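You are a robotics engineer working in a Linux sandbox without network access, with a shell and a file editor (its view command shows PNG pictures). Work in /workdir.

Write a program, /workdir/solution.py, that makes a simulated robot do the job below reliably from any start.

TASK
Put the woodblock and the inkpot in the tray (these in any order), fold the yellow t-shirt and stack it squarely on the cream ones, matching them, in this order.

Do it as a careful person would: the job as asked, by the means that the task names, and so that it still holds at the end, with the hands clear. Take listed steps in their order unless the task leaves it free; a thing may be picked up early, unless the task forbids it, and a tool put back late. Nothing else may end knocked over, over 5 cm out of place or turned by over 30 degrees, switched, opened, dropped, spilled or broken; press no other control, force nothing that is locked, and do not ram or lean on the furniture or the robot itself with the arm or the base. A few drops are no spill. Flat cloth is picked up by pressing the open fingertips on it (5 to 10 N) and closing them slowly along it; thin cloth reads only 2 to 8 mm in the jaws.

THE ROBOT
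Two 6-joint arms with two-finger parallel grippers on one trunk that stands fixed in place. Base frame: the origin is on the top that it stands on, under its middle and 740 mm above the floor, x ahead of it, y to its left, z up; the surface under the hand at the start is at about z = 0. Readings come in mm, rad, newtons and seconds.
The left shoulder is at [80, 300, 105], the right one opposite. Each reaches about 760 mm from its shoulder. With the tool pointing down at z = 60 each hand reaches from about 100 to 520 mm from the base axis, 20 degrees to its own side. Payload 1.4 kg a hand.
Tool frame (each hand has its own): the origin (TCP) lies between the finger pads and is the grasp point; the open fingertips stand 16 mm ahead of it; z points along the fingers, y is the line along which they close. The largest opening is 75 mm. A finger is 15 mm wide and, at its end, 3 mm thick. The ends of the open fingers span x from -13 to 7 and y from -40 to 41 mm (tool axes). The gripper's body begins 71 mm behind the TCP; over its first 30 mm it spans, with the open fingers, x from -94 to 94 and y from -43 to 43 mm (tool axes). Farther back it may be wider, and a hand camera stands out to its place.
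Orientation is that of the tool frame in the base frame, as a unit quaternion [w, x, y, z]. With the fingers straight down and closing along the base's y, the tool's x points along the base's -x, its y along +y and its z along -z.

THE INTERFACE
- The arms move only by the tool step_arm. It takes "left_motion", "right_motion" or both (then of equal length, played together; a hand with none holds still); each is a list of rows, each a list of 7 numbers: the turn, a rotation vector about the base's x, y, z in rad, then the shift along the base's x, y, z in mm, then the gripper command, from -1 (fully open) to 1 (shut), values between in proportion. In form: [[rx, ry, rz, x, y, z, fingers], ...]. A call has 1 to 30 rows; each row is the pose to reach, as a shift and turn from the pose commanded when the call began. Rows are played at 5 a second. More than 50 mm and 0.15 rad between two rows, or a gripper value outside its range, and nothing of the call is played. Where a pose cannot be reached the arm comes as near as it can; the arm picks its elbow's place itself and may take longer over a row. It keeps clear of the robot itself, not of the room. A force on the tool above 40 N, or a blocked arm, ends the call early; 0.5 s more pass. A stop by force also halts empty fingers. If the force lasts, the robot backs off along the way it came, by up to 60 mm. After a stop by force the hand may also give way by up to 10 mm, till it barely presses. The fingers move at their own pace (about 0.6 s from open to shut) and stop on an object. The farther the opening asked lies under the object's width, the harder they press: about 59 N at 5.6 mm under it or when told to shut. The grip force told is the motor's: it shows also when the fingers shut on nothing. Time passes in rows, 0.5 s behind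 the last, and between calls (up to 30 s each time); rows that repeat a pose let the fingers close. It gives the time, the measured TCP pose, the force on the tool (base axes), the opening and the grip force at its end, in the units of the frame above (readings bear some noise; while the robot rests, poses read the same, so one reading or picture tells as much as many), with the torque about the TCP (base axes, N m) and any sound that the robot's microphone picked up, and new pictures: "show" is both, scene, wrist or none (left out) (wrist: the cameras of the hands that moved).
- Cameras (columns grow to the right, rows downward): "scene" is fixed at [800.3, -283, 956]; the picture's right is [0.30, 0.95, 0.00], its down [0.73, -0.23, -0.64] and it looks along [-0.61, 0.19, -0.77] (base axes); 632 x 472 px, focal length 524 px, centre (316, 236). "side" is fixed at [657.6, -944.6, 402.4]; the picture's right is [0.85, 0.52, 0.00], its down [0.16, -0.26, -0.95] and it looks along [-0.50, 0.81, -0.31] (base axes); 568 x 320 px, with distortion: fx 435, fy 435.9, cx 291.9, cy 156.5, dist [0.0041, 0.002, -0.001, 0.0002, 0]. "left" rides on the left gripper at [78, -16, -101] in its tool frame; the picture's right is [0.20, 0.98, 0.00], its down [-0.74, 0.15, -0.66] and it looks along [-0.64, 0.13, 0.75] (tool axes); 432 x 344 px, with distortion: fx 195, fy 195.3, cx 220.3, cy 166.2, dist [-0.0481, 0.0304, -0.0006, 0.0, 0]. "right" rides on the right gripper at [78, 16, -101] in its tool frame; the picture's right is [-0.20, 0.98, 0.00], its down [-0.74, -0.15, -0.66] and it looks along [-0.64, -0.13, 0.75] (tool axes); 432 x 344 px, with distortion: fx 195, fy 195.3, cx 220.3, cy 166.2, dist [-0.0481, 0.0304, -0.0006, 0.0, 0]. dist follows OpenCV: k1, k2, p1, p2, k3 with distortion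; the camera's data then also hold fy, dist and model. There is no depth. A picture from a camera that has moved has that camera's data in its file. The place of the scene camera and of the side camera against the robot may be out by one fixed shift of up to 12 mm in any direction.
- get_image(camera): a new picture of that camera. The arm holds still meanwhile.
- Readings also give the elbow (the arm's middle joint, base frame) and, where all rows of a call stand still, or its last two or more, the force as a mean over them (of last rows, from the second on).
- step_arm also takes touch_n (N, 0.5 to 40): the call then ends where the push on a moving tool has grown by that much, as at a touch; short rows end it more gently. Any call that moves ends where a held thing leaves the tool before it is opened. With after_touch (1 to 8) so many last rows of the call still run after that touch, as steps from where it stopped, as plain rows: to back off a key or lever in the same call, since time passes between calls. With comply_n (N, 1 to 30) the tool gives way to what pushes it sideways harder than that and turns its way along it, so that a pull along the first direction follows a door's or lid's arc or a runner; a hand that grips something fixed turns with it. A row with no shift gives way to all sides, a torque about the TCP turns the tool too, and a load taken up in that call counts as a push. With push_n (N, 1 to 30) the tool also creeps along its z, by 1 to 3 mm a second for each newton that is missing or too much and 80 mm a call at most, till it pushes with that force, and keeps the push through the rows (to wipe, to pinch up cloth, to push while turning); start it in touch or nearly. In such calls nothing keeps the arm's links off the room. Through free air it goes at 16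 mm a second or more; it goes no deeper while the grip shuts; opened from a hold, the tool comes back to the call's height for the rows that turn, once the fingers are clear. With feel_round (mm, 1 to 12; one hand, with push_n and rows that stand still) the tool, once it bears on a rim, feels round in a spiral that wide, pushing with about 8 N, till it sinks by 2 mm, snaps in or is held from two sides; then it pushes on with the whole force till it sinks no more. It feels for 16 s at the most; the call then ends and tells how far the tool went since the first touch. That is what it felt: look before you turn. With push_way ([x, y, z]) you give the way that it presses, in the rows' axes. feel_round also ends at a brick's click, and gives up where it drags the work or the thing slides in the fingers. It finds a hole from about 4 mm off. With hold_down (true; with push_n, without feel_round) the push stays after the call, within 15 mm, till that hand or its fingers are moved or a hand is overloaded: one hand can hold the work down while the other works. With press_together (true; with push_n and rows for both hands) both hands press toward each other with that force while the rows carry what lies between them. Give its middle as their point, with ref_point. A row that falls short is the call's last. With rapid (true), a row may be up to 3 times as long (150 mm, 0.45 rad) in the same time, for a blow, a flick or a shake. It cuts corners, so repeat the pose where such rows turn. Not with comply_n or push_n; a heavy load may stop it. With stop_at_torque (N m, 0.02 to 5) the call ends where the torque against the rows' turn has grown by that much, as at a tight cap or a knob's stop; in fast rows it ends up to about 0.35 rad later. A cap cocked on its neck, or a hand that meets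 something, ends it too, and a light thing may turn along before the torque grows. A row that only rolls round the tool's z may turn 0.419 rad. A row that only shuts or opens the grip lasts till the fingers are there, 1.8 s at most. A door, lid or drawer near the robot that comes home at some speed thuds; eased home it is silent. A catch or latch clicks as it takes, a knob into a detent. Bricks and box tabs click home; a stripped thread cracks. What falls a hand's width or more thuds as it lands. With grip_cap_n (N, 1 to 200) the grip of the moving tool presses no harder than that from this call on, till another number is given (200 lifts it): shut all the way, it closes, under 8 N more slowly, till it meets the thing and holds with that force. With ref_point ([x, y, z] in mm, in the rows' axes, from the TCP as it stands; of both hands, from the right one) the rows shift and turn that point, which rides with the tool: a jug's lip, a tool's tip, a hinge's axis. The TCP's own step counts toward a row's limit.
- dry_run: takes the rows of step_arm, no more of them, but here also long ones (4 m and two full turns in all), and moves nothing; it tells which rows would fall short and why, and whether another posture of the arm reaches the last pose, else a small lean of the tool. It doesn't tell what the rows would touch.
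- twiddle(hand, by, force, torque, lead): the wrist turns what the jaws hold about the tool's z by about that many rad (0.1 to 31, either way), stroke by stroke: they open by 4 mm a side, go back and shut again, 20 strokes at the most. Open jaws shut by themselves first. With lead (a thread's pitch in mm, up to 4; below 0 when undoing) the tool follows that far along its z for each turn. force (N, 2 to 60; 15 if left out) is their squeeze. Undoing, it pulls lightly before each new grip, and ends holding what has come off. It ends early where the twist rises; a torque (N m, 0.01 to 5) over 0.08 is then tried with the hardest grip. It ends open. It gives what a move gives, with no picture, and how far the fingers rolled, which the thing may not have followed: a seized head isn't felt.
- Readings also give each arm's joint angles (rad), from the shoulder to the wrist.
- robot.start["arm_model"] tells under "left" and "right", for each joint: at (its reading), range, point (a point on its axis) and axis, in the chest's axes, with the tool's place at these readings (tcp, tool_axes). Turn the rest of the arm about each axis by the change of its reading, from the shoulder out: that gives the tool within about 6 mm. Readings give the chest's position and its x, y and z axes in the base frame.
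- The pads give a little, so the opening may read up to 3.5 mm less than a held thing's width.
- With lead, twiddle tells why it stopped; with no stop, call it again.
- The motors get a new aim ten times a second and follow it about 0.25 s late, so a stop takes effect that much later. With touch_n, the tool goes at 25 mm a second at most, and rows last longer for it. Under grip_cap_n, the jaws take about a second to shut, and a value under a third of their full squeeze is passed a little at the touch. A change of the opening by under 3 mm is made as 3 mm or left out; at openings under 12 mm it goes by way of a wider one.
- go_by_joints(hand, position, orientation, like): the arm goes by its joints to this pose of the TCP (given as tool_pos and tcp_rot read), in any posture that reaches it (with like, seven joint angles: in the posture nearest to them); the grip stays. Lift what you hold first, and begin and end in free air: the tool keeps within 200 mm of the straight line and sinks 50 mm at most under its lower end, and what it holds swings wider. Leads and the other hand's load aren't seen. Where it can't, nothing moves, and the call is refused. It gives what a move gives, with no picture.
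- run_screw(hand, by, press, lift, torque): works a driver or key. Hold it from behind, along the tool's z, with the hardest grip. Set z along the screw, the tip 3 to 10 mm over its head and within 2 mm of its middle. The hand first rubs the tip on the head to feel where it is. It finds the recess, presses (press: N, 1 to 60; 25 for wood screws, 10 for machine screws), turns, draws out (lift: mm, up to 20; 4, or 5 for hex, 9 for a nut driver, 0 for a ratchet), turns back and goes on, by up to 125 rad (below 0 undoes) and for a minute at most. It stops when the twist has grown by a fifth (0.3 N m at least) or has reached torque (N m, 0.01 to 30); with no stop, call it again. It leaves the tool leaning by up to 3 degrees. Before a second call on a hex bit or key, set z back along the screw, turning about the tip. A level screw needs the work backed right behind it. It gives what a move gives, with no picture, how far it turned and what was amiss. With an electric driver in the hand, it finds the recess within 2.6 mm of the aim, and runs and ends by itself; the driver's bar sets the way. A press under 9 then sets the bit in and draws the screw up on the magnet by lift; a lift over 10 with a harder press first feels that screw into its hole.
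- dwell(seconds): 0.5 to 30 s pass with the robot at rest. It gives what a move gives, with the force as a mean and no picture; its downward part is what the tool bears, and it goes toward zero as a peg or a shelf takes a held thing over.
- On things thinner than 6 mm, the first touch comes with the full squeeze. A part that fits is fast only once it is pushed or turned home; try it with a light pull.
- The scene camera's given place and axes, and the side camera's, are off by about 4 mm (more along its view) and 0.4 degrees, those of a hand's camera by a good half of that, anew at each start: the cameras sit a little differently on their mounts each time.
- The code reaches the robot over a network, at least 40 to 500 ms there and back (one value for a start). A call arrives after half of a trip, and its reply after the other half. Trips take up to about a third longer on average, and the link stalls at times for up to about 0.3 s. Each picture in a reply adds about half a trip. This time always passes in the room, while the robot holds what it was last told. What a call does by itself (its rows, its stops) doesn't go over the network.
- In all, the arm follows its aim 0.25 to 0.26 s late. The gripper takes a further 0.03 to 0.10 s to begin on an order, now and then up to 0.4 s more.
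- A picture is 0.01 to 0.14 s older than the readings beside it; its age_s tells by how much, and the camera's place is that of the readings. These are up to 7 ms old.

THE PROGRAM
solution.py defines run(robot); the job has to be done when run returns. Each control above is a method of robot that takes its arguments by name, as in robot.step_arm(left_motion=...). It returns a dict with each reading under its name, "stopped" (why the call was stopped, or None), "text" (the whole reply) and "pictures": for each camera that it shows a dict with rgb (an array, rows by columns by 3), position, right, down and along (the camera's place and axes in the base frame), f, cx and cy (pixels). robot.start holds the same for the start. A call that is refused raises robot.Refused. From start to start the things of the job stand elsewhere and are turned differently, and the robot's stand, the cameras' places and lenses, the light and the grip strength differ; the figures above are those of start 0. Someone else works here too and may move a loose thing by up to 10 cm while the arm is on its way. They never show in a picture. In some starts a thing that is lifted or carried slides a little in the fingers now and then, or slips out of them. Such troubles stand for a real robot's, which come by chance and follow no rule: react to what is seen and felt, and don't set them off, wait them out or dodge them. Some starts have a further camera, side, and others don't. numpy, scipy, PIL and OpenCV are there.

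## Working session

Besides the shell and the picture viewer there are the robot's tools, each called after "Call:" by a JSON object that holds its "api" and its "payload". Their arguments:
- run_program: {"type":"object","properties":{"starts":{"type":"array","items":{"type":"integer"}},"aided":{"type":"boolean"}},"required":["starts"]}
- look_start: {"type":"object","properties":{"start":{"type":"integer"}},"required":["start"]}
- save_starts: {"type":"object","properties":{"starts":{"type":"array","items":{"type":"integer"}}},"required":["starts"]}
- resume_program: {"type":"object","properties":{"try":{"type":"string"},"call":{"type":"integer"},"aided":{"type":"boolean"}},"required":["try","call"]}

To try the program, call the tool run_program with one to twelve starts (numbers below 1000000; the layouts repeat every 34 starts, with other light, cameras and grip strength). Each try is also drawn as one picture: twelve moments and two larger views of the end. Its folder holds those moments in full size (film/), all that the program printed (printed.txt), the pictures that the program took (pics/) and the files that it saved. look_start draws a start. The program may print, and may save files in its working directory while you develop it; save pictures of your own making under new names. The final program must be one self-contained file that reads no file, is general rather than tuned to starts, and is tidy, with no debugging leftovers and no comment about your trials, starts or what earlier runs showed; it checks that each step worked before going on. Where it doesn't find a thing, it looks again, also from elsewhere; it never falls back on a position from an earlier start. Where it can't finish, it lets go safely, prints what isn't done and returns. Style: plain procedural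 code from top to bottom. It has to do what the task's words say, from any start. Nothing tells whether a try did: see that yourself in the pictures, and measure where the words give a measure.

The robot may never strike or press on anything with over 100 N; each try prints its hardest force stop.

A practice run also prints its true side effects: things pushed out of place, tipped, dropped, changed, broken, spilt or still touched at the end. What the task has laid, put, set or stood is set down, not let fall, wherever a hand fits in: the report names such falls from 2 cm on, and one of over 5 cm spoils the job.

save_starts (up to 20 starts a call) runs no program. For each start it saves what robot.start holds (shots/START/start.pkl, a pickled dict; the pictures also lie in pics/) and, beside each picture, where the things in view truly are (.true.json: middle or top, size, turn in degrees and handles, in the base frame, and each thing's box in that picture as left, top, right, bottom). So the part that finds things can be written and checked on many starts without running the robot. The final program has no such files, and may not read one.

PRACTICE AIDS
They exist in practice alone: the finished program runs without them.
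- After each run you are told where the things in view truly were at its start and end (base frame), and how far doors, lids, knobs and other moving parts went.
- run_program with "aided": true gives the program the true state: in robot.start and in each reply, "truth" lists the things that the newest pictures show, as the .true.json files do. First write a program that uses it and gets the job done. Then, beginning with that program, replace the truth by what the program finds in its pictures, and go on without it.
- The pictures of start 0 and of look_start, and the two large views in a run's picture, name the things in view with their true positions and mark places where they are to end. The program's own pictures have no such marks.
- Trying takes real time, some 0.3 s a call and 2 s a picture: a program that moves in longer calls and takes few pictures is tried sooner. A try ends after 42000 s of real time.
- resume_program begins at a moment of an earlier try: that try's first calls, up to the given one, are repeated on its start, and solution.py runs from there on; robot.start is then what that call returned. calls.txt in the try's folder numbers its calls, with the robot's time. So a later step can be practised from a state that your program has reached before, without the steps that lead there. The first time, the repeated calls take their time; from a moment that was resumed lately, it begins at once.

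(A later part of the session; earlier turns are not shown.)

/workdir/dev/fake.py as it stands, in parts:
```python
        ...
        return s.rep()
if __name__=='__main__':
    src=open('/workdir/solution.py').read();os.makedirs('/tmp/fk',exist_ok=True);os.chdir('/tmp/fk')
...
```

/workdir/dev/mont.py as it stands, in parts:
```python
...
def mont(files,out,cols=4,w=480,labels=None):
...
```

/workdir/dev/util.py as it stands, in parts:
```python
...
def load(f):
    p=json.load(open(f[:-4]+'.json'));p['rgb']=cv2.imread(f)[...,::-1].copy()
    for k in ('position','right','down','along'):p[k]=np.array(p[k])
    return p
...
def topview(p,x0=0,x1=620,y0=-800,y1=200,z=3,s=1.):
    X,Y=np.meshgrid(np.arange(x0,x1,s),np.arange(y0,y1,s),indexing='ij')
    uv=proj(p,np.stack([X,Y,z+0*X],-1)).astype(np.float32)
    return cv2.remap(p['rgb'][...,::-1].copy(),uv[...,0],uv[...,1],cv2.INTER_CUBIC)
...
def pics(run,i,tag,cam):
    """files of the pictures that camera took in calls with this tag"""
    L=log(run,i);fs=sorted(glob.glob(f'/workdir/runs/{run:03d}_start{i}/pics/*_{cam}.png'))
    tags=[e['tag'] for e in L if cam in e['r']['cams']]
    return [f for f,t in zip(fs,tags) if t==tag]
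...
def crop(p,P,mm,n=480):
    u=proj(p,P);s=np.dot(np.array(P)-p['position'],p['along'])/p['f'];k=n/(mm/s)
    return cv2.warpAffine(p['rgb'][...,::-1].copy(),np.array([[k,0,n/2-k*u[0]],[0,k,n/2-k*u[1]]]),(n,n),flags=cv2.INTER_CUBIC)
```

View /workdir/start0/pics/000_scene.png

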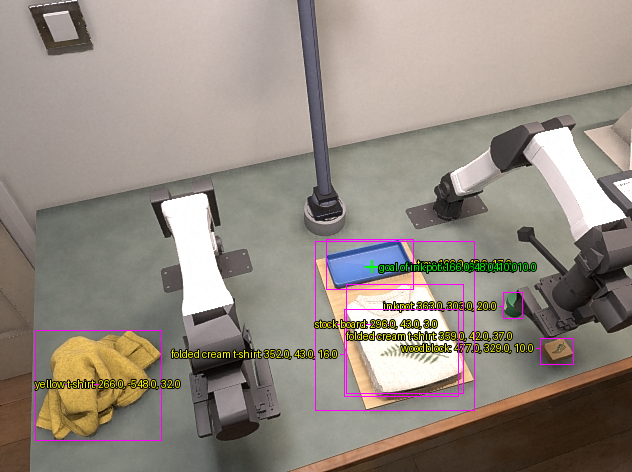

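```bash
cd /workdir; ls runs/004_start0 runs/004_start0/pics runs/004_start0/film; cat > /tmp/a.py <<'E'
import sys;sys.path.insert(0,'/workdir/dev')
from util import *;from mont import mont
ims=[];L=[]
for i in (8,10,29,1,19,0,22,6,15,17,28,24):
    f=pics(4,i,'let','scene')
    if f: ims.append(topview(load(f[-1]),0,620,-620,320));L.append(str(i))
mont(ims,'/workdir/pics/m.png',4,470,L)
E
python3 /tmp/a.py; cat truths.txt | head -60
```

```text
runs/004_start0:
calls.txt
film
film.png
log.pkl
pics
printed.txt
solution.py

runs/004_start0/film:
00_0s.png
01_2s.png
02_9s.png
03_14s.png
04_17s.png
05_29s.png
06_33s.png
07_36s.png
08_40s.png
09_45s.png
10_49s.png
11_50s.png

runs/004_start0/pics:
000_left.json
000_left.png
000_right.json
000_right.png
000_scene.json
000_scene.png
000_side.json
000_side.png
001_left.json
001_left.png
001_right.json
001_right.png
001_scene.json
001_scene.png
002_right.json
002_right.png
003_right.json
003_right.png
005_scene.json
005_scene.png
006_right.json
006_right.png
006_scene.json
006_scene.png
007_left.json
007_left.png
007_right.json
007_right.png
008_left.json
008_left.png
008_right.json
008_right.png
008_scene.json
008_scene.png
009_left.json
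009_left.png
009_right.json
009_right.png
009_scene.json
009_scene.png
010_side.json
010_side.png
011_left.json
011_left.png
011_right.json
011_right.png
011_scene.json
011_scene.png
012_side.json
012_side.png
013_scene.json
013_scene.png
014_left.json
014_left.png
014_right.json
014_right.png
014_scene.json
014_scene.png
015_left.json
015_left.png
015_right.json
015_right.png
015_scene.json
015_scene.png
016_side.json
016_side.png
0 cam [ 800.3 -283.   956. ] ['scene', 'right', 'left', 'side'] [399.4, 296.4, 101.2] [398.8, -296.2, 119.0] [-0.1, 0.0, 104.9]
    {'name': 'woodblock', 'centre': [477.0, 329.0, 10.0], 'size': [48.0, 36.0, 20.0], 'yaw': -90.0, 'foot_top_z': [0.0, 20.0]}
    {'name': 'tray', 'top': [166.0, 48.0, 10.0], 'size': [170.0, 76.0], 'yaw': 88.0}
    {'name': 'inkpot', 'centre': [363.0, 303.0, 20.0], 'size': [42.0, 42.0, 40.0], 'yaw': -81.0, 'foot_top_z': [0.0, 40.0]}
    {'name': 'yellow t-shirt', 'centre': [266.0, -548.0, 32.0], 'top_z': 111.0, 'own_corners': [[344.0, -561.0, 1.0], [272.0, -554.0, 1.0], [239.0, -441.0, 1.0], [303.0, -635.0, 1.0]], 'lies_open': 0.2, 'neck': [189.0, -509.0, 5.0]}
    {'name': 'folded cream t-shirt', 'centre': [359.0, 42.0, 37.0], 'size': [189.0, 229.0, 21.0], 'yaw': 88.0, 'foot_top_z': [27.0, 48.0]}
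    {'name': 'folded cream t-shirt', 'centre': [352.0, 43.0, 16.0], 'size': [189.0, 229.0, 21.0], 'yaw': 87.0, 'foot_top_z': [4.0, 28.0]}
    {'name': 'stock board', 'centre': [296.0, 43.0, 3.0], 'size': [220.0, 360.0, 6.0], 'yaw': 88.0, 'foot_top_z': [0.0, 6.0]}
    {'name': 'tray', 'centre': [166.0, 48.0, 17.0], 'size': [180.0, 85.0, 22.0], 'yaw': 88.0, 'foot_top_z': [6.0, 28.0]}
    {'name': 'purple block', 'centre': [350.0, 655.0, 12.0], 'size': [72.0, 54.0, 23.0], 'yaw': -178.0, 'foot_top_z': [0.0, 23.0]}
1 cam [673.5 773.8 830.9] ['scene', 'right', 'left', 'side'] [230.3, 613.6, 111.6] [398.0, -296.6, 120.2] [0.1, 0.2, 105.1]
    {'name': 'woodblock', 'centre': [525.0, 487.0, 10.0], 'size': [48.0, 36.0, 20.0], 'yaw': -99.0, 'foot_top_z': [0.0, 20.0]}
    {'name': 'tray', 'top': [247.0, 291.0, 10.0], 'size': [170.0, 76.0], 'yaw': 71.0}
    {'name': 'inkpot', 'centre': [369.0, 470.0, 20.0], 'size': [42.0, 42.0, 40.0], 'yaw': -79.0, 'foot_top_z': [0.0, 40.0]}
    {'name': 'yellow t-shirt', 'centre': [354.0, -316.0, 32.0], 'top_z': 111.0, 'own_corners': [[433.0, -307.0, 1.0], [361.0, -319.0, 1.0], [300.0, -219.0, 1.0], [413.0, -390.0, 1.0]], 'lies_open': 0.2, 'neck': [270.0, -297.0, 5.0]}
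    {'name': 'address label', 'centre': [265.0, 915.0, 75.0], 'size': [76.0, 114.0, 0.0], 'yaw': 90.0, 'foot_top_z': [75.0, 76.0]}
    {'name': 'purple block', 'centre': [400.0, 855.0, 12.0], 'size': [72.0, 54.0, 23.0], 'yaw': -178.0, 'foot_top_z': [0.0, 23.0]}
    {'name': 'label feeder', 'centre': [239.0, 915.0, 38.0], 'size': [120.0, 118.0, 75.0], 'yaw': 90.0, 'foot_top_z': [0.0, 75.0]}
    {'name': 'tray', 'centre': [247.0, 291.0, 17.0], 'size': [180.0, 85.0, 22.0], 'yaw': 71.0, 'foot_top_z': [6.0, 28.0]}
    {'name': 'stock board', 'centre': [370.0, 249.0, 3.0], 'size': [220.0, 360.0, 6.0], 'yaw': 71.0, 'foot_top_z': [0.0, 6.0]}
    {'name': 'folded cream t-shirt', 'centre': [431.0, 231.0, 37.0], 'size': [189.0, 229.0, 21.0], 'yaw': 72.0, 'foot_top_z': [27.0, 48.0]}
    {'name': 'folded cream t-shirt', 'centre': [425.0, 232.0, 16.0], 'size': [189.0, 229.0, 21.0], 'yaw': 71.0, 'foot_top_z': [4.0, 28.0]}
2 cam [ 953.5 -460.1  645. ] ['scene', 'right', 'left', 'side'] [399.0, 296.2, 111.9] [398.7, -296.2, 118.7] [0.1, 0.1, 104.9]
    {'name': 'woodblock', 'centre': [435.0, 218.0, 10.0], 'size': [48.0, 36.0, 20.0], 'yaw': -82.0, 'foot_top_z': [0.0, 20.0]}
    {'name': 'tray', 'top': [208.0, 39.0, 10.0], 'size': [170.0, 76.0], 'yaw': 90.0}
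    {'name': 'inkpot', 'centre': [345.0, 228.0, 20.0], 'size': [42.0, 42.0, 40.0], 'yaw': -68.0, 'foot_top_z': [0.0, 40.0]}
    {'name': 'yellow t-shirt', 'centre': [174.0, -576.0, 32.0], 'top_z': 111.0, 'own_corners': [[251.0, -596.0, 1.0], [180.0, -582.0, 1.0], [158.0, -467.0, 1.0], [203.0, -666.0, 1.0]], 'lies_open': 0.2, 'neck': [102.0, -529.0, 5.0]}
    {'name': 'folded cream t-shirt', 'centre': [401.0, 40.0, 37.0], 'size': [189.0, 229.0, 21.0], 'yaw': 90.0, 'foot_top_z': [27.0, 48.0]}
    {'name': 'folded cream t-shirt', 'centre': [394.0, 39.0, 16.0], 'size': [189.0, 229.0, 21.0], 'yaw': 89.0, 'foot_top_z': [4.0, 28.0]}
    {'name': 'purple block', 'centre': [350.0, 555.0, 12.0], 'size': [72.0, 54.0, 23.0], 'yaw': -178.0, 'foot_top_z': [0.0, 23.0]}
    {'name': 'stock board', 'centre': [338.0, 38.0, 3.0], 'size': [220.0, 360.0, 6.0], 'yaw': 90.0, 'foot_top_z': [0.0, 6.0]}
    {'name': 'tray', 'centre': [208.0, 39.0, 17.0], 'size': [180.0, 85.0, 22.0], 'yaw': 90.0, 'foot_top_z': [6.0, 28.0]}
    {'name': 'address label', 'centre': [215.0, 615.0, 75.0], 'size': [76.0, 114.0, 0.0], 'yaw': 90.0, 'foot_top_z': [75.0, 76.0]}
    {'name': 'label feeder', 'centre': [189.0, 615.0, 38.0], 'size': [120.0, 118.0, 75.0], 'yaw': 90.0, 'foot_top_z': [0.0, 75.0]}
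3 cam [ 854.3 -547.2  712.8] ['scene', 'right', 'left', 'side'] [398.5, 296.6, 113.5] [396.9, -296.6, 120.5] [0.1, 0.2, 105.0]
    {'name': 'woodblock', 'centre': [469.0, 236.0, 10.0], 'size': [48.0, 36.0, 20.0], 'yaw': -113.0, 'foot_top_z': [0.0, 20.0]}
    {'name': 'tray', 'top': [239.0, 18.0, 10.0], 'size': [170.0, 76.0], 'yaw': 80.0}
    {'name': 'inkpot', 'centre': [377.0, 233.0, 20.0], 'size': [42.0, 42.0, 40.0], 'yaw': -76.0, 'foot_top_z': [0.0, 40.0]}
    {'name': 'yellow t-shirt', 'centre': [362.0, -516.0, 32.0], 'top_z': 111.0, 'own_corners': [[441.0, -526.0, 1.0], [368.0, -521.0, 1.0], [332.0, -409.0, 1.0], [402.0, -601.0, 1.0]], 'lies_open': 0.21, 'neck': [284.0, -478.0, 5.0]}
    {'name': 'folded cream t-shirt', 'centre': [430.0, -12.0, 37.0], 'size': [189.0, 229.0, 21.0], 'yaw': 81.0, 'foot_top_z': [27.0, 48.0]}
    {'name': 'folded cream t-shirt', 'centre': [423.0, -6.0, 16.0], 'size': [189.0, 229.0, 21.0], 'yaw': 80.0, 'foot_top_z': [4.0, 28.0]}
    {'name': 'stock board', 'centre': [367.0, -4.0, 3.0], 'size': [220.0, 360.0, 6.0], 'yaw': 80.0, 'foot_top_z': [0.0, 6.0]}
    {'name': 'purple block', 'centre': [400.0, 605.0, 12.0], 'size': [72.0, 54.0, 23.0], 'yaw': -178.0, 'foot_top_z': [0.0, 23.0]}
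    {'name': 'tray', 'centre': [239.0, 18.0, 17.0], 'size': [180.0, 85.0, 22.0], 'yaw': 80.0, 'foot_top_z': [6.0, 28.0]}
    {'name': 'address label', 'centre': [265.0, 665.0, 75.0], 'size': [76.0, 114.0, 0.0], 'yaw': 90.0, 'foot_top_z': [75.0, 76.0]}
    {'name': 'label feeder', 'centre': [239.0, 665.0, 38.0], 'size': [120.0, 118.0, 75.0], 'yaw': 90.0, 'foot_top_z': [0.0, 75.0]}
4 cam [ 815.2 -619.   749.1] ['scene', 'right', 'left', 'side'] [397.6, 297.8, 124.5] [396.9, -296.7, 126.5] [-0.1, -0.1, 105.1]
    {'name': 'woodblock', 'centre': [417.0, 227.0, 10.0], 'size': [48.0, 36.0, 20.0], 'yaw': -98.0, 'foot_top_z': [0.0, 20.0]}
    {'name': 'tray', 'top': [219.0, 41.0, 10.0], 'size': [170.0, 76.0], 'yaw': 87.0}
    {'name': 'inkpot', 'centre': [352.0, 205.0, 20.0], 'size': [42.0, 42.0, 40.0], 'yaw': -94.0, 'foot_top_z': [0.0, 40.0]}
    {'name': 'yellow t-shirt', 'centre': [300.0, -626.0, 32.0], 'top_z': 111.0, 'own_corners': [[379.0, -619.0, 1.0], [307.0, -630.0, 1.0], [248.0, -529.0, 1.0], [357.0, -702.0, 1.0]], 'lies_open': 0.21, 'neck': [216.0, -607.0, 5.0]}
    {'name': 'folded cream t-shirt', 'centre': [412.0, 34.0, 37.0], 'size': [189.0, 229.0, 21.0], 'yaw': 88.0, 'foot_top_z': [27.0, 48.0]}
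    {'name': 'purple block', 'centre': [350.0, 555.0, 12.0], 'size': [72.0, 54.0, 23.0], 'yaw': -178.0, 'foot_top_z': [0.0, 23.0]}
    {'name': 'folded cream t-shirt', 'centre': [405.0, 35.0, 16.0], 'size': [189.0, 229.0, 21.0], 'yaw': 87.0, 'foot_top_z': [4.0, 28.0]}
    {'name': 'stock board', 'centre': [349.0, 35.0, 3.0], 'size': [220.0, 360.0, 6.0], 'yaw': 87.0, 'foot_top_z': [0.0, 6.0]}
    {'name': 'tray', 'centre': [219.0, 41.0, 17.0], 'size': [180.0, 85.0, 22.0], 'yaw': 87.0, 'foot_top_z': [6.0, 28.0]}
    {'name': 'address label', 'centre': [215.0, 615.0, 75.0], 'size': [76.0, 114.0, 0.0], 'yaw': 90.0, 'foot_top_z': [75.0, 76.0]}
    {'name': 'label feeder', 'centre': [189.0, 615.0, 38.0], 'size': [120.0, 118.0, 75.0], 'yaw': 90.0, 'foot_top_z': [0.0, 75.0]}
5 cam [ 876.1 -187.3  815.5] ['scene', 'right', 'left', 'side'] [398.1, 296.1, 113.8] [396.8, -297.2, 120.6] [-0.2, -0.0, 105.1]
    {'name': 'woodblock', 'centre': [424.0, 295.0, 10.0], 'size': [48.0, 36.0, 20.0], 'yaw': -64.0, 'foot_top_z': [0.0, 20.0]}
```

View /workdir/pics/m.png

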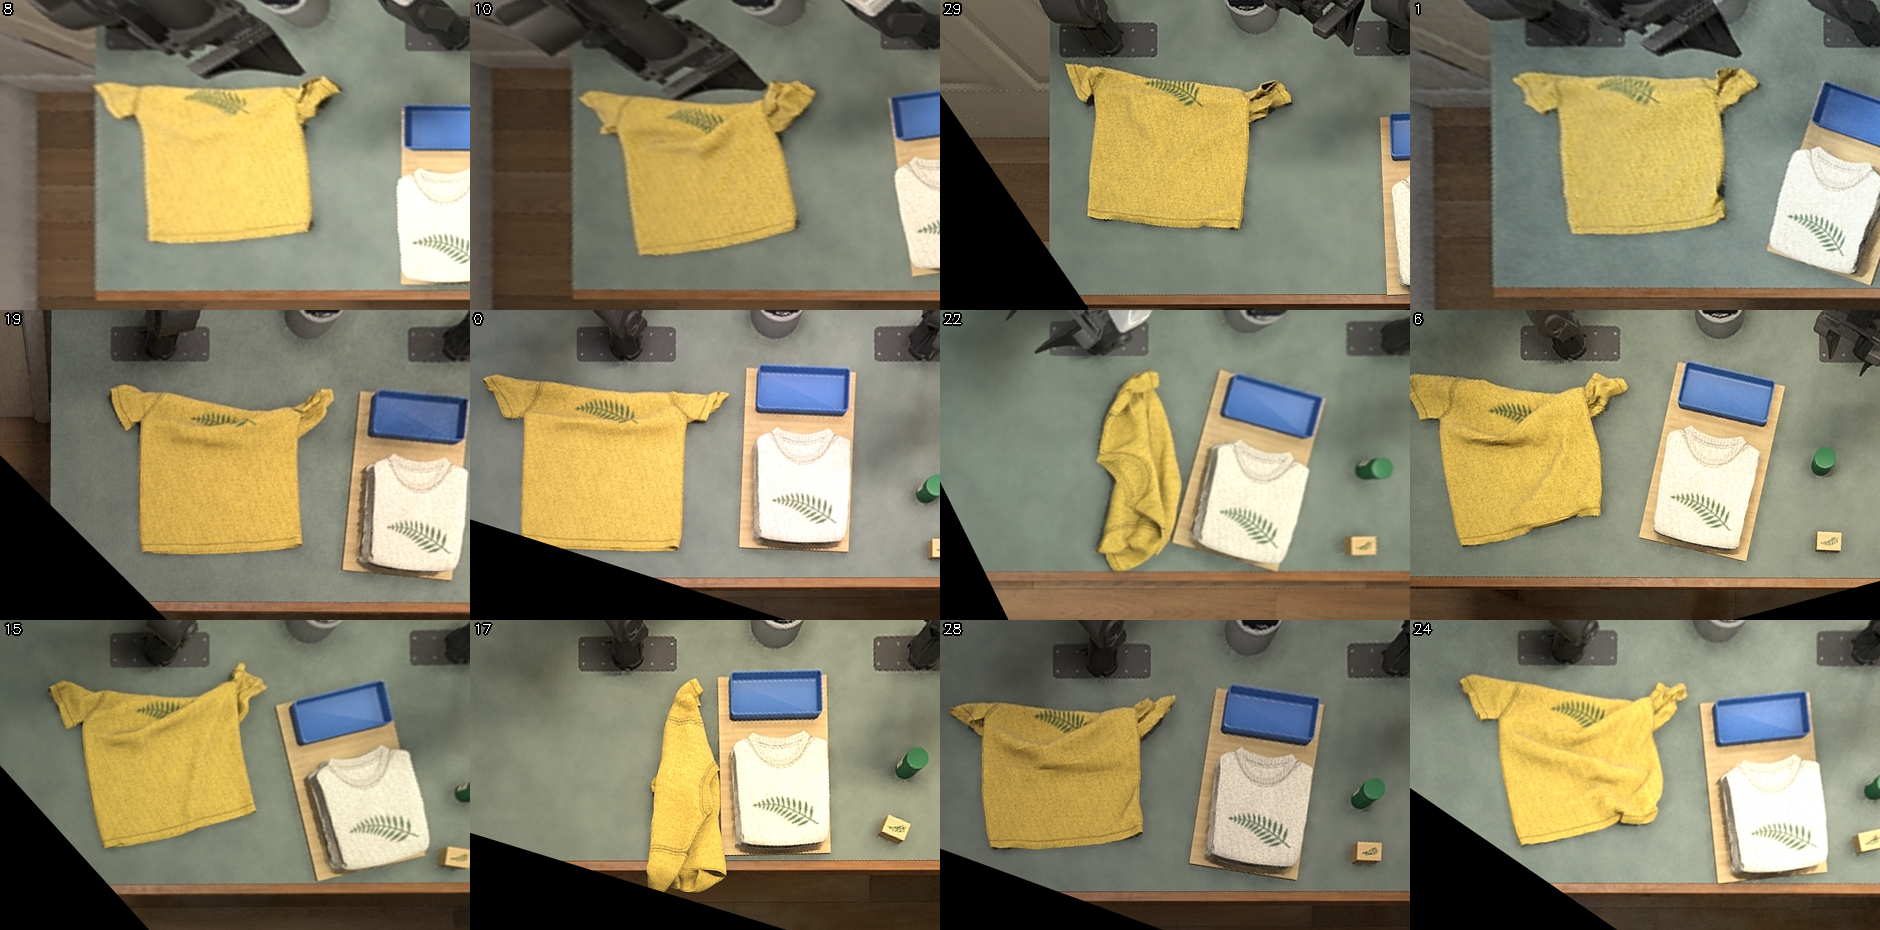

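View /workdir/runs/004_start0/film.png

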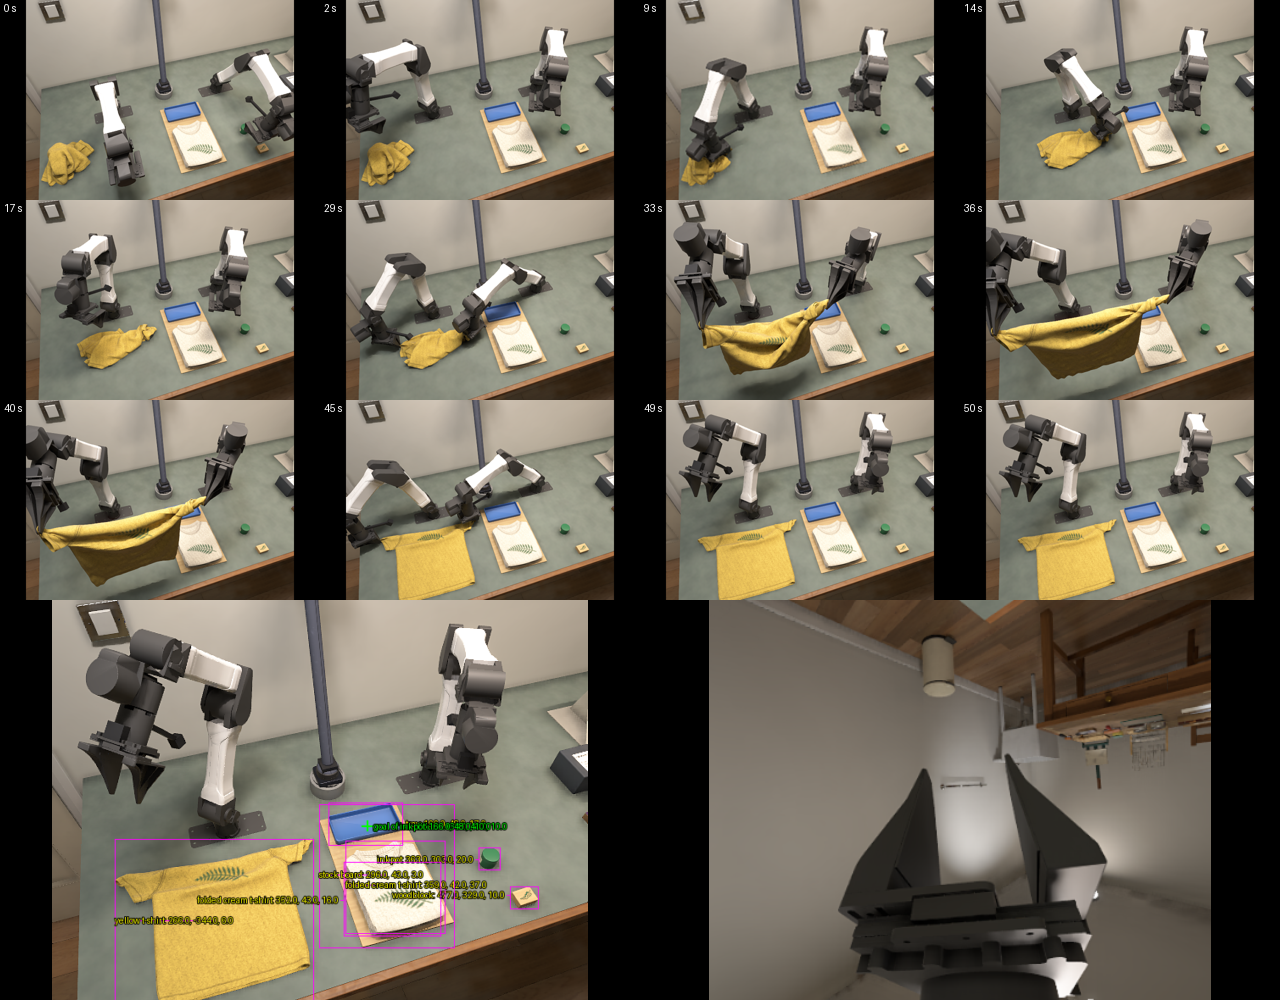

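```bash
cd /workdir; cat > /tmp/a.py <<'E'
import sys;sys.path.insert(0,'/workdir/dev')
from util import *;from mont import mont
ims=[];L=[]
for i in (0,28,15):
    for tag,c,P,mm in (('let','scene',[300,-340,0],620),(None,'side',[300,-340,0],620)):
        f=sorted(glob.glob(f'/workdir/runs/004_start{i}/pics/*_{c}.png'))[-1]
        ims.append(crop(load(f),P,mm,640)[60:-60]);L.append(f'{i} {c}')
mont(ims,'/workdir/pics/m.png',2,800,L)
E
python3 /tmp/a.py
```

```text
(no output)
```

View /workdir/pics/m.png

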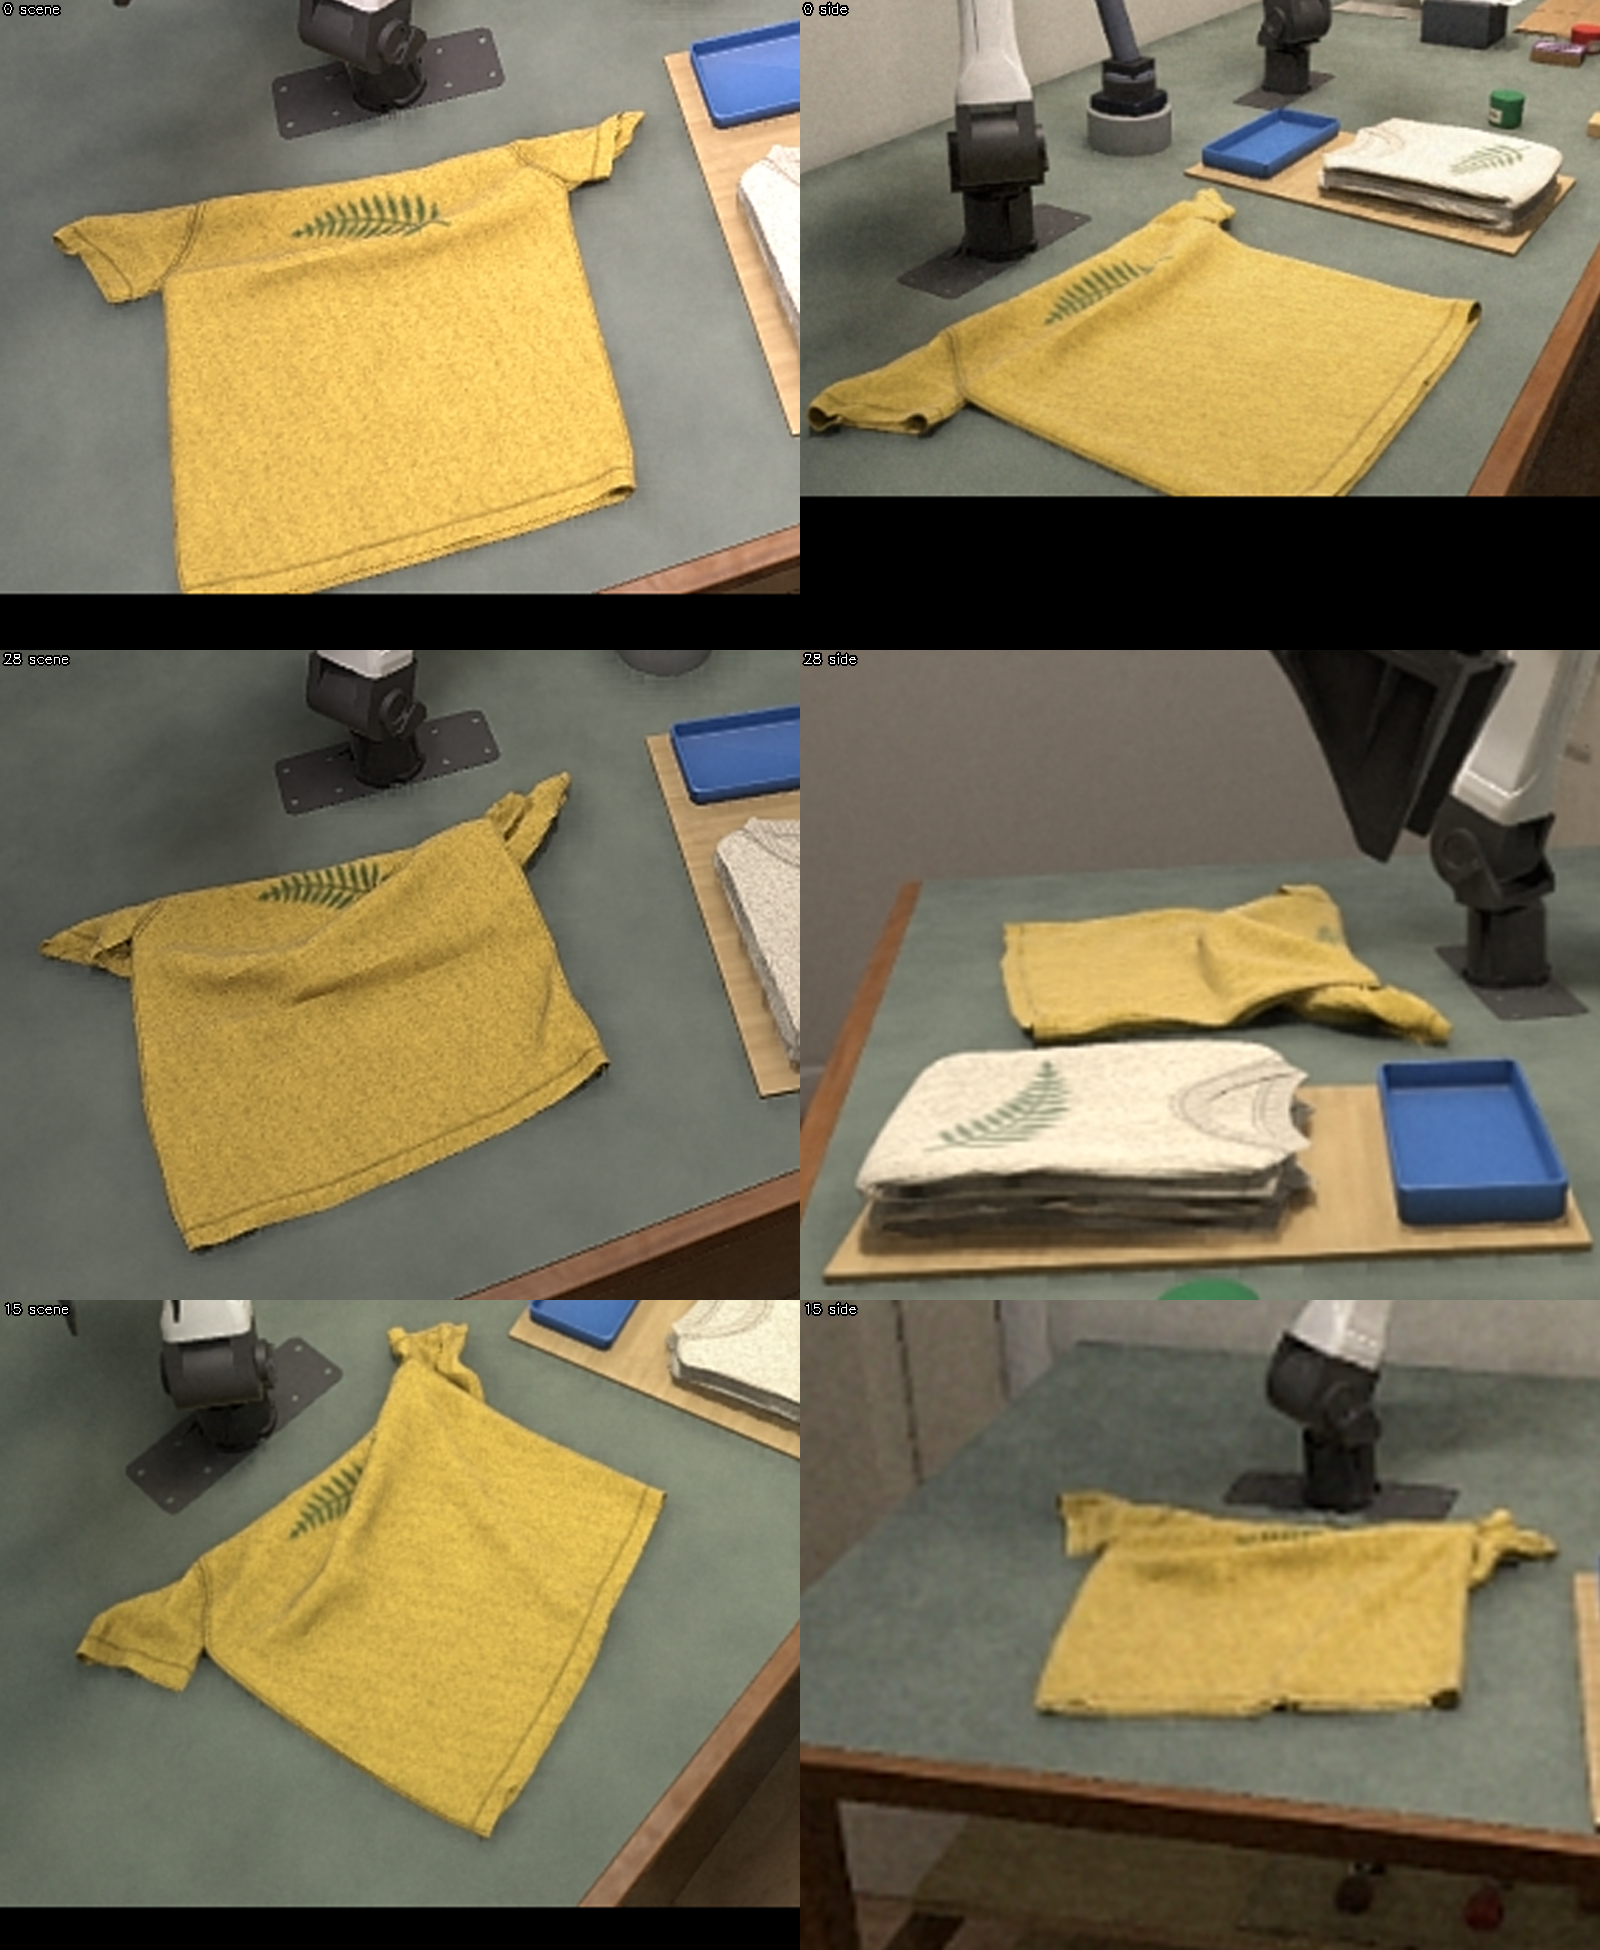

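```bash
cd /workdir; cat > dev/cloth.py <<'E'
"""local two-layer shirt (XPBD) + rasteriser"""
import numpy as np,cv2
from scipy.spatial import Delaunay
from jit import jit,arr
H0=11.5
def pattern():
    half=[((0,60),'s'),((26,130),'s'),((100,245),'o'),((178,200),'s'),((172,166),'s'),((435,166),'o')]
    pts=[(np.array(p,float),k) for p,k in half];pts+=[(np.array([p[0],-p[1]]),k) for (p,_),k in zip(pts[::-1],['s','s','o','s','s','n'])]
    out=[];key={};U=[];side=[];T=[]
    for face,depth in ((1,62),(-1,12)):
        B=[];seam=[]
        for i,(p,k) in enumerate(pts):
            q=pts[(i+1)%len(pts)][0]
            if k=='n':
                t=np.linspace(0,np.pi,200);c=np.stack([depth*np.sin(t),-60*np.cos(t)],1);s=np.r_[0,np.cumsum(np.linalg.norm(np.diff(c,axis=0),axis=1))];n=round(s[-1]/H0)
                seg=[c[np.searchsorted(s,s[-1]*j/n)] for j in range(n)]
            else: n=max(1,round(np.linalg.norm(q-p)/H0));seg=[p+(q-p)*j/n for j in range(n)]
            B+=seg;seam+=[k=='s' or j==0 for j in range(n)]
        B=np.array(B);poly=B.astype(np.float32)
        rg=np.random.RandomState(face+5)
        G=np.array([(u+(j%2)*H0/2,j*H0*.866) for j in range(-26,27) for u in np.arange(0,440,H0)])+rg.randn(53*39,2)*.5
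        G=G[[cv2.pointPolygonTest(poly,tuple(map(float,g)),True)>H0*.55 for g in G]]
        Q=np.vstack([B,G])
        for it in range(6):
            t=Delaunay(Q).simplices;t=t[[cv2.pointPolygonTest(poly,tuple(map(float,c)),True)>1 for c in Q[t].mean(1)]]
            if it==5: break
            s=np.zeros_like(Q);n=np.zeros(len(Q))
            for a in range(3): np.add.at(s,t[:,a],Q[t].sum(1)-Q[t[:,a]]);np.add.at(n,t[:,a],2)
            Q[len(B):]=(s/n[:,None])[len(B):]
        ix=[]
        for j,q in enumerate(Q):
            sm=j<len(B) and seam[j];k=(round(q[0],2),round(q[1],2))
            if sm and k in key: ix.append(key[k]);continue
            ix.append(len(U));U.append(q);side.append(0 if sm else face)
            if sm: key[k]=ix[-1]
        a,b=Q[t[:,1]]-Q[t[:,0]],Q[t[:,2]]-Q[t[:,0]];f=(a[:,0]*b[:,1]-a[:,1]*b[:,0])*face<0;t[f]=t[f][:,::-1]
        T+=[(*np.array(ix)[x],face) for x in t]
    return np.array(U),np.array(side),np.array(T)
UV,SIDE,TRI=pattern();N=len(UV);NT=len(TRI)
ed={}
for t in TRI:
    for k in range(3): ed.setdefault(tuple(sorted((t[k],t[(k+1)%3]))),[]).append(t[(k+2)%3])
rg=np.random.RandomState(0);EL=list(ed);rg.shuffle(EL);NE=len(EL);BL=[(*e,*ed[e]) for e in EL if len(ed[e])==2];NB=len(BL)
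X=arr('X',N,'v');P=arr('P',N,'v');V=arr('V',N,'v');E=arr('E',2*NE,'i');RL=arr('RL',NE,'f');BI=arr('BI',4*NB,'i');BK=arr('BK',2*NB,'v');T=arr('T',4*NT,'i');TG=arr('TG',4*NT,'v')
HEAD=arr('HEAD',32768,'i');NEXT=arr('NEXT',NT,'i');CEN=arr('CEN',NT,'v');MAXC=200000;CI=arr('CI',2*MAXC,'i');CS=arr('CS',MAXC,'f');K=arr('K',16,'i');F=arr('F',16,'f')
BOX=arr('BOX',64,'v');AT=arr('AT',256,'i');AW=arr('AW',256,'v');AP=arr('AP',256,'v');AV=arr('AV',256,'v')
E[:]=np.array(EL).ravel();RL[:]=[np.linalg.norm(UV[a]-UV[b]) for a,b in EL];BI[:]=np.array(BL).ravel();T[:]=TRI.ravel()
def cot(a,b): return a@b/abs(a[0]*b[1]-a[1]*b[0])
def area(a,b): return abs(a[0]*b[1]-a[1]*b[0])/2
MASS=sum(area(UV[t[1]]-UV[t[0]],UV[t[2]]-UV[t[0]]) for t in TRI)/N;DT=1/1500
KS=[];AS=[]
for a,b,c,d in BL:
    e=UV[b]-UV[a];c1,c2,c3,c4=cot(e,UV[c]-UV[a]),cot(e,UV[d]-UV[a]),cot(-e,UV[c]-UV[b]),cot(-e,UV[d]-UV[b])
    KS.append([c3+c4,c1+c2,-c1-c3,-c2-c4]);AS.append(area(e,UV[c]-UV[a])+area(e,UV[d]-UV[a]))
KS=np.array(KS);AS=np.array(AS)
def material(c=15,mu_t=.5,mu_c=.6,damp=3.,squash=.04,th=2.):
    BK[0::2]=KS;BK[1::2]=KS/((KS**2).sum(1)+MASS*AS/(9810*c**3*DT*DT))[:,None]
    F[:6]=[mu_t,mu_c,1-damp*DT,squash,th,0]
@jit
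def geom():
    for t in range(0,4*NT,4):
        a=X[T[t]];u=X[T[t+1]]-a;v=X[T[t+2]]-a;n=cross(u,v);s=1/(dot(n,n)+1e-6)
        TG[t]=a;TG[t+1]=n*sqrt(s);TG[t+2]=cross(v,n)*s;TG[t+3]=cross(n,u)*s
@jit
def broad():
    geom()
    for i in range(32768): HEAD[i]=-1
    for t in range(NT):
        c=(X[T[4*t]]+X[T[4*t+1]]+X[T[4*t+2]])*.333333;CEN[t]=c;c=c*.08
        h=(int(c.x)&31)|((int(c.y)&31)<<5)|((int(c.z)&31)<<10);NEXT[t]=HEAD[h];HEAD[h]=t
    m=0
    for i in range(N):
        p=X[i];c=p*.08;cx=int(c.x);cy=int(c.y);cz=int(c.z)
        for z in range(cz-1,cz+2):
            for y in range(cy-1,cy+2):
                for x in range(cx-1,cx+2):
                    t=HEAD[(x&31)|((y&31)<<5)|((z&31)<<10)]
                    while t>=0:
                        r=p-CEN[t]
                        if dot(r,r)<130:
                            q=4*t;r=p-TG[q];d=dot(r,TG[q+1]);u=dot(r,TG[q+2]);v=dot(r,TG[q+3])
                            if abs(d)<6 and min(u,v,1-u-v)>-.33 and T[q]!=i and T[q+1]!=i and T[q+2]!=i and m<MAXC:
                                CI[2*m]=i;CI[2*m+1]=q;CS[m]=1.
                                if d<0: CS[m]=-1.
                                m+=1
                        t=NEXT[t]
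    K[0]=m
@jit
def sub():
    g=vec(0,0,-9810*1.0)*DT;f=F[2];sq=F[3]*.5;th=F[4]
    for i in range(N):
        v=(V[i]+g)*f;P[i]=X[i];X[i]=X[i]+v*DT
    for k in range(NB):
        q=4*k;a=BI[q];b=BI[q+1];c=BI[q+2];d=BI[q+3];w=BK[2*k];u=BK[2*k+1];o=X[a]
        s=(X[b]-o)*w.y+(X[c]-o)*w.z+(X[d]-o)*w.w
        X[a]=o-s*u.x;X[b]-=s*u.y;X[c]-=s*u.z;X[d]-=s*u.w
    for k in range(NE):
        a=E[2*k];b=E[2*k+1];r=X[b]-X[a];e=1-RL[k]/sqrt(dot(r,r));r=r*max(e*.5,e*sq)
        X[a]+=r;X[b]-=r
    for k in range(K[2]):
        q=AT[k];a=T[q];b=T[q+1];c=T[q+2];w=AW[k];AP[k]+=AV[k]
        r=(AP[k]-X[a]*w.x-X[b]*w.y-X[c]*w.z)*w.w
        X[a]+=r*w.x;X[b]+=r*w.y;X[c]+=r*w.z
    geom()
    for k in range(K[0]):
        i=CI[2*k];q=CI[2*k+1];r=X[i]-TG[q];n=TG[q+1]*CS[k];h=dot(r,n)
        if h>th+.3: continue
        u=dot(r,TG[q+2]).x;v=dot(r,TG[q+3]).x;w=1-u-v;o=min(u,v,w)
        if o<-.03:
            if h<0: CS[k]=-CS[k]
            if o<-.2: continue
        u=max(u,0);v=max(v,0);w=max(w,0);s=1/(u+v+w);u*=s;v*=s;w*=s
        a=T[q];b=T[q+1];c=T[q+2];r=X[i]-X[a]*w-X[b]*u-X[c]*v
        if o<-.03:
            h=sqrt(dot(r,r))+1e-6;n=r/h
        else: h=dot(r,n)
        if h>=th: continue
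        e=min(th-h,1.);m=r-(P[i]-P[a]*w-P[b]*u-P[c]*v);mn=dot(m,n);m=m-n*mn
        e=min(e,max(-mn,0)+.02)
        r=(n*e-m*min(1,F[1]*e/(sqrt(dot(m,m))+1e-9)))/(1+u*u+v*v+w*w)
        X[i]+=r;X[a]-=r*w;X[b]-=r*u;X[c]-=r*v
    for k in range(0,4*K[1],4):
        o=BOX[k];hs=BOX[k+1];ax=BOX[k+2];ay=vec(-ax.y,ax.x,0);rad=BOX[k+3].x
        for i in range(N):
            r=X[i]-o
            if r.z>hs.z+rad: continue
            r=vec(dot(r,ax),dot(r,ay),r.z);r=r-min(max(r,-hs),hs);h=sqrt(dot(r,r))
            if h>=rad or h<1e-6: continue
            n=(ax*r.x+ay*r.y+vec(0,0,r.z))/h;e=rad-h;m=X[i]-P[i];m=m-n*dot(m,n)
            X[i]+=n*e-m*min(1,BOX[k+3].y*e/(sqrt(dot(m,m))+1e-9))
    top=0.
    for i in range(N):
        v=(X[i]-P[i])/DT;V[i]=v;top+=dot(v,v)
    F[5]=sqrt(top/N)
@jit
def advance(n:int):
    for j in range(n):
        broad()
        for k in range(10): sub()
def boxes(L):
    """(centre, half size, yaw deg, rounding, mu)"""
    for k,(c,h,yaw,rad,mu) in enumerate(L):
        BOX[4*k:4*k+4]=[[*c,0],[*(np.array(h)-rad),0],[np.cos(np.radians(yaw)),np.sin(np.radians(yaw)),0,0],[rad+1,mu,0,0]]
    K[1]=len(L)
def flat(p,yaw):
    c,s=np.cos(np.radians(yaw)),np.sin(np.radians(yaw))
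    X[:,0]=p[0]+c*UV[:,0]-s*UV[:,1];X[:,1]=p[1]+s*UV[:,0]+c*UV[:,1];X[:,2]=2.3+1.2*SIDE;V[:]=0
def hits(p):
    """layers under the point p, top first: (z, triangle, weights)"""
    A=X[TRI[:,:3],:3].astype(float);u=A[:,1]-A[:,0];v=A[:,2]-A[:,0];r=np.array(p[:2])-A[:,0,:2];d=u[:,0]*v[:,1]-u[:,1]*v[:,0]+1e-9
    a=(r[:,0]*v[:,1]-r[:,1]*v[:,0])/d;b=(u[:,0]*r[:,1]-u[:,1]*r[:,0])/d;W=np.stack([1-a-b,a,b],1)
    return sorted([(W[t]@A[t,:,2],t,W[t]) for t in np.where(W.min(1)>=0)[0]],key=lambda x:-x[0])
def near(u,v,face=1): return int(np.argmin(np.hypot(UV[:,0]-u,UV[:,1]-v)+1000*(SIDE==-face)))
# ---- rasteriser: screen triangles -> triangle id and weights per pixel
MW=1400;ZB=arr('ZB',MW*1000,'f');IB=arr('IB',MW*1000,'v');SV=arr('SV',3*NT+9000,'v')
@jit
def raster(n:int,w:int,h:int):
    for i in range(w*h): ZB[i]=0.
    for t in range(n):
        a=SV[3*t];b=SV[3*t+1];c=SV[3*t+2];lo=min(a,b,c);hi=max(a,b,c)
        if lo.z<=0: continue
        u=b-a;v=c-a;d=1/(u.x*v.y-u.y*v.x+1e-9)
        for y in range(max(int(lo.y)+1,0),min(int(hi.y)+1,h)):
            for x in range(max(int(lo.x)+1,0),min(int(hi.x)+1,w)):
                rx=x-a.x;ry=y-a.y;p=(rx*v.y-ry*v.x)*d;q=(u.x*ry-u.y*rx)*d
                if min(p,q,1-p-q)>=-1e-4:
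                    z=a.z+p*u.z+q*v.z
                    if z>ZB[y*w+x]: ZB[y*w+x]=z;IB[y*w+x]=vec(p*b.z/z,q*c.z/z,t)
def texture(face):
    im=np.zeros((450,520,3),np.uint8);im[:]=(225,185,70);c=lambda u,v:(int(v+260),int(u));dk=(170,135,50)
    cv2.line(im,c(418,-170),c(418,170),dk,2)
    for r in (0,): cv2.ellipse(im,c(0,0),(78,80 if face>0 else 30),0,0,180,dk,3)
    for s in (1,-1): cv2.polylines(im,[np.array([c(26,130*s),c(90,131*s),c(140,142*s),c(172,166*s)])],False,dk,2);cv2.line(im,c(92,232*s),c(175,186*s),dk,2)
    if face>0:
        for v in range(-55,56,11): cv2.line(im,c(128+v*.15,v-6),c(172+v*.15,v+4),(70,105,60),5)
    return im
TEX=np.stack([texture(1),texture(-1)]).astype(np.float32)
def draw(project,eye,w,h,extra=None,tint=False):
    """project(points)->(x,y,1/depth); extra=(triangles n,3,3 ; colours n,3). Returns rgb, mask, 1/depth"""
    A=X[:,:3].astype(float);S=project(A)[TRI[:,:3]].reshape(-1,3)
    if extra is not None: S=np.vstack([S,project(extra[0].reshape(-1,3))])
    SV[:len(S),:3]=S;raster(len(S)//3,w,h)
    z=ZB[:w*h].reshape(h,w).copy();m=z>0;I=IB[:w*h].reshape(h,w,4)[m];t=I[:,2].astype(int);col=np.zeros((len(t),3));c=t<NT
    fn=np.cross(A[TRI[:,1]]-A[TRI[:,0]],A[TRI[:,2]]-A[TRI[:,0]]);vn=np.zeros_like(A)
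    for k in range(3): np.add.at(vn,TRI[:,k],fn)
    tc=t[c];W=np.stack([1-I[c,0]-I[c,1],I[c,0],I[c,1]],1)[...,None];v=TRI[tc,:3]
    n=(vn[v]*W).sum(1);n/=np.linalg.norm(n,axis=1,keepdims=True)+1e-9;uv=(UV[v]*W).sum(1);out=((eye-A[v[:,0]])*fn[tc]).sum(1)>0;n[~out]*=-1
    back=(TRI[tc,3]<0)|~out;tx=TEX[back.astype(int),np.clip(uv[:,0],0,449).astype(int),np.clip(uv[:,1]+260,0,519).astype(int)]
    if tint: tx[TRI[tc,3]<0]*=[1,.72,.9];tx[abs(uv[:,1])>131+np.clip(uv[:,0]-110,0,70)*.6]*=[.8,1,2.4]
    col[c]=tx*(.55+.47*np.clip(n@[.35,.3,.887],-.5,1))[:,None]
    if extra is not None: col[~c]=extra[1][t[~c]-NT]
    im=np.zeros((h,w,3),np.float32);im[m]=col
    return im,m,z
def view(c,look=(0,0,-1),up=(-1,0,0),mm=700,n=420,extra=None):
    a=np.array(look,float);a/=np.linalg.norm(a);r=np.cross(a,up);r/=np.linalg.norm(r);d=np.cross(a,r);eye=np.array(c)-a*4000;k=2*n/mm*4000
    def project(A): A=A-eye;z=A@a;return np.stack([n+k*(A@r)/z,n+k*(A@d)/z,1/z],1)
    im,m,z=draw(project,eye,2*n,2*n,extra,True);im[~m]=(110,125,110)
    dep=np.where(m,1/np.maximum(z,1e-9),4600).astype(np.float32);im*=np.clip(1-np.clip(dep-cv2.GaussianBlur(cv2.erode(dep,np.ones((3,3))),(0,0),2)-2,0,8)/20,0,1)[...,None]
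    return cv2.resize(np.clip(im,0,255).astype(np.uint8),(n,n),interpolation=cv2.INTER_AREA)[...,::-1].copy()
material()
if __name__=='__main__':
    import time;from mont import mont
    print(N,NT,NE,NB);boxes([((0,0,-50),(2000,2000,50),0,8,.5)]);flat((100,0),0);t=time.time();advance(150);print(time.time()-t,K[0],F[5],X[:,2].max(),np.ptp(X[UV[:,0]>400,1]))
    ims=[view((320,0,0)),view((320,0,0),(-1,.5,-.5),(0,0,1))]
    k=0;J=[near(97,235),near(97,-235)]
    for j in J:
        for z,t,w in hits(X[j]): AT[k]=4*t;AW[k]=[*w,1/(w@w)];AP[k]=[*X[j,:2],z,0];k+=1
    K[2]=k
    for d,s in (((0,0,450),2),((0,0,0),1.5),((-100,0,-100),1),((-345,0,-345),2),((0,0,0),.5)):
        AV[:k,:3]=np.array(d)/(s*1500);t=time.time();advance(int(s*150));print((time.time()-t)/s,K[0],F[5],X[:,2].min(),X[:,2].max())
        ims.append(view(X[:,:3].mean(0),(-1,.7,-.5),(0,0,1)))
    K[2]=0;advance(150);print(F[5],X[:,2].max());ims.append(view(X[:,:3].mean(0)))
    mont(ims,'/workdir/pics/m.png',4,420)
E
cd dev; time python3 cloth.py
```

```text
2652 5190 7844 7726
1.1783826351165771 14628 0.15893245 3.9918125 330.11194
0.8410559892654419 4893 219.51962 75.56204 451.4207
0.6004207928975424 5635 11.391927 76.83198 451.4207
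0.6054980754852295 6481 156.59174 0.9999981 351.4007
0.7754400968551636 14778 115.38243 0.9999981 28.114988
1.057027816772461 15898 3.1133745 0.9999981 19.31965
0.86619735 19.52642
real	0m9.047s
user	0m9.146s
sys	0m0.177s
```

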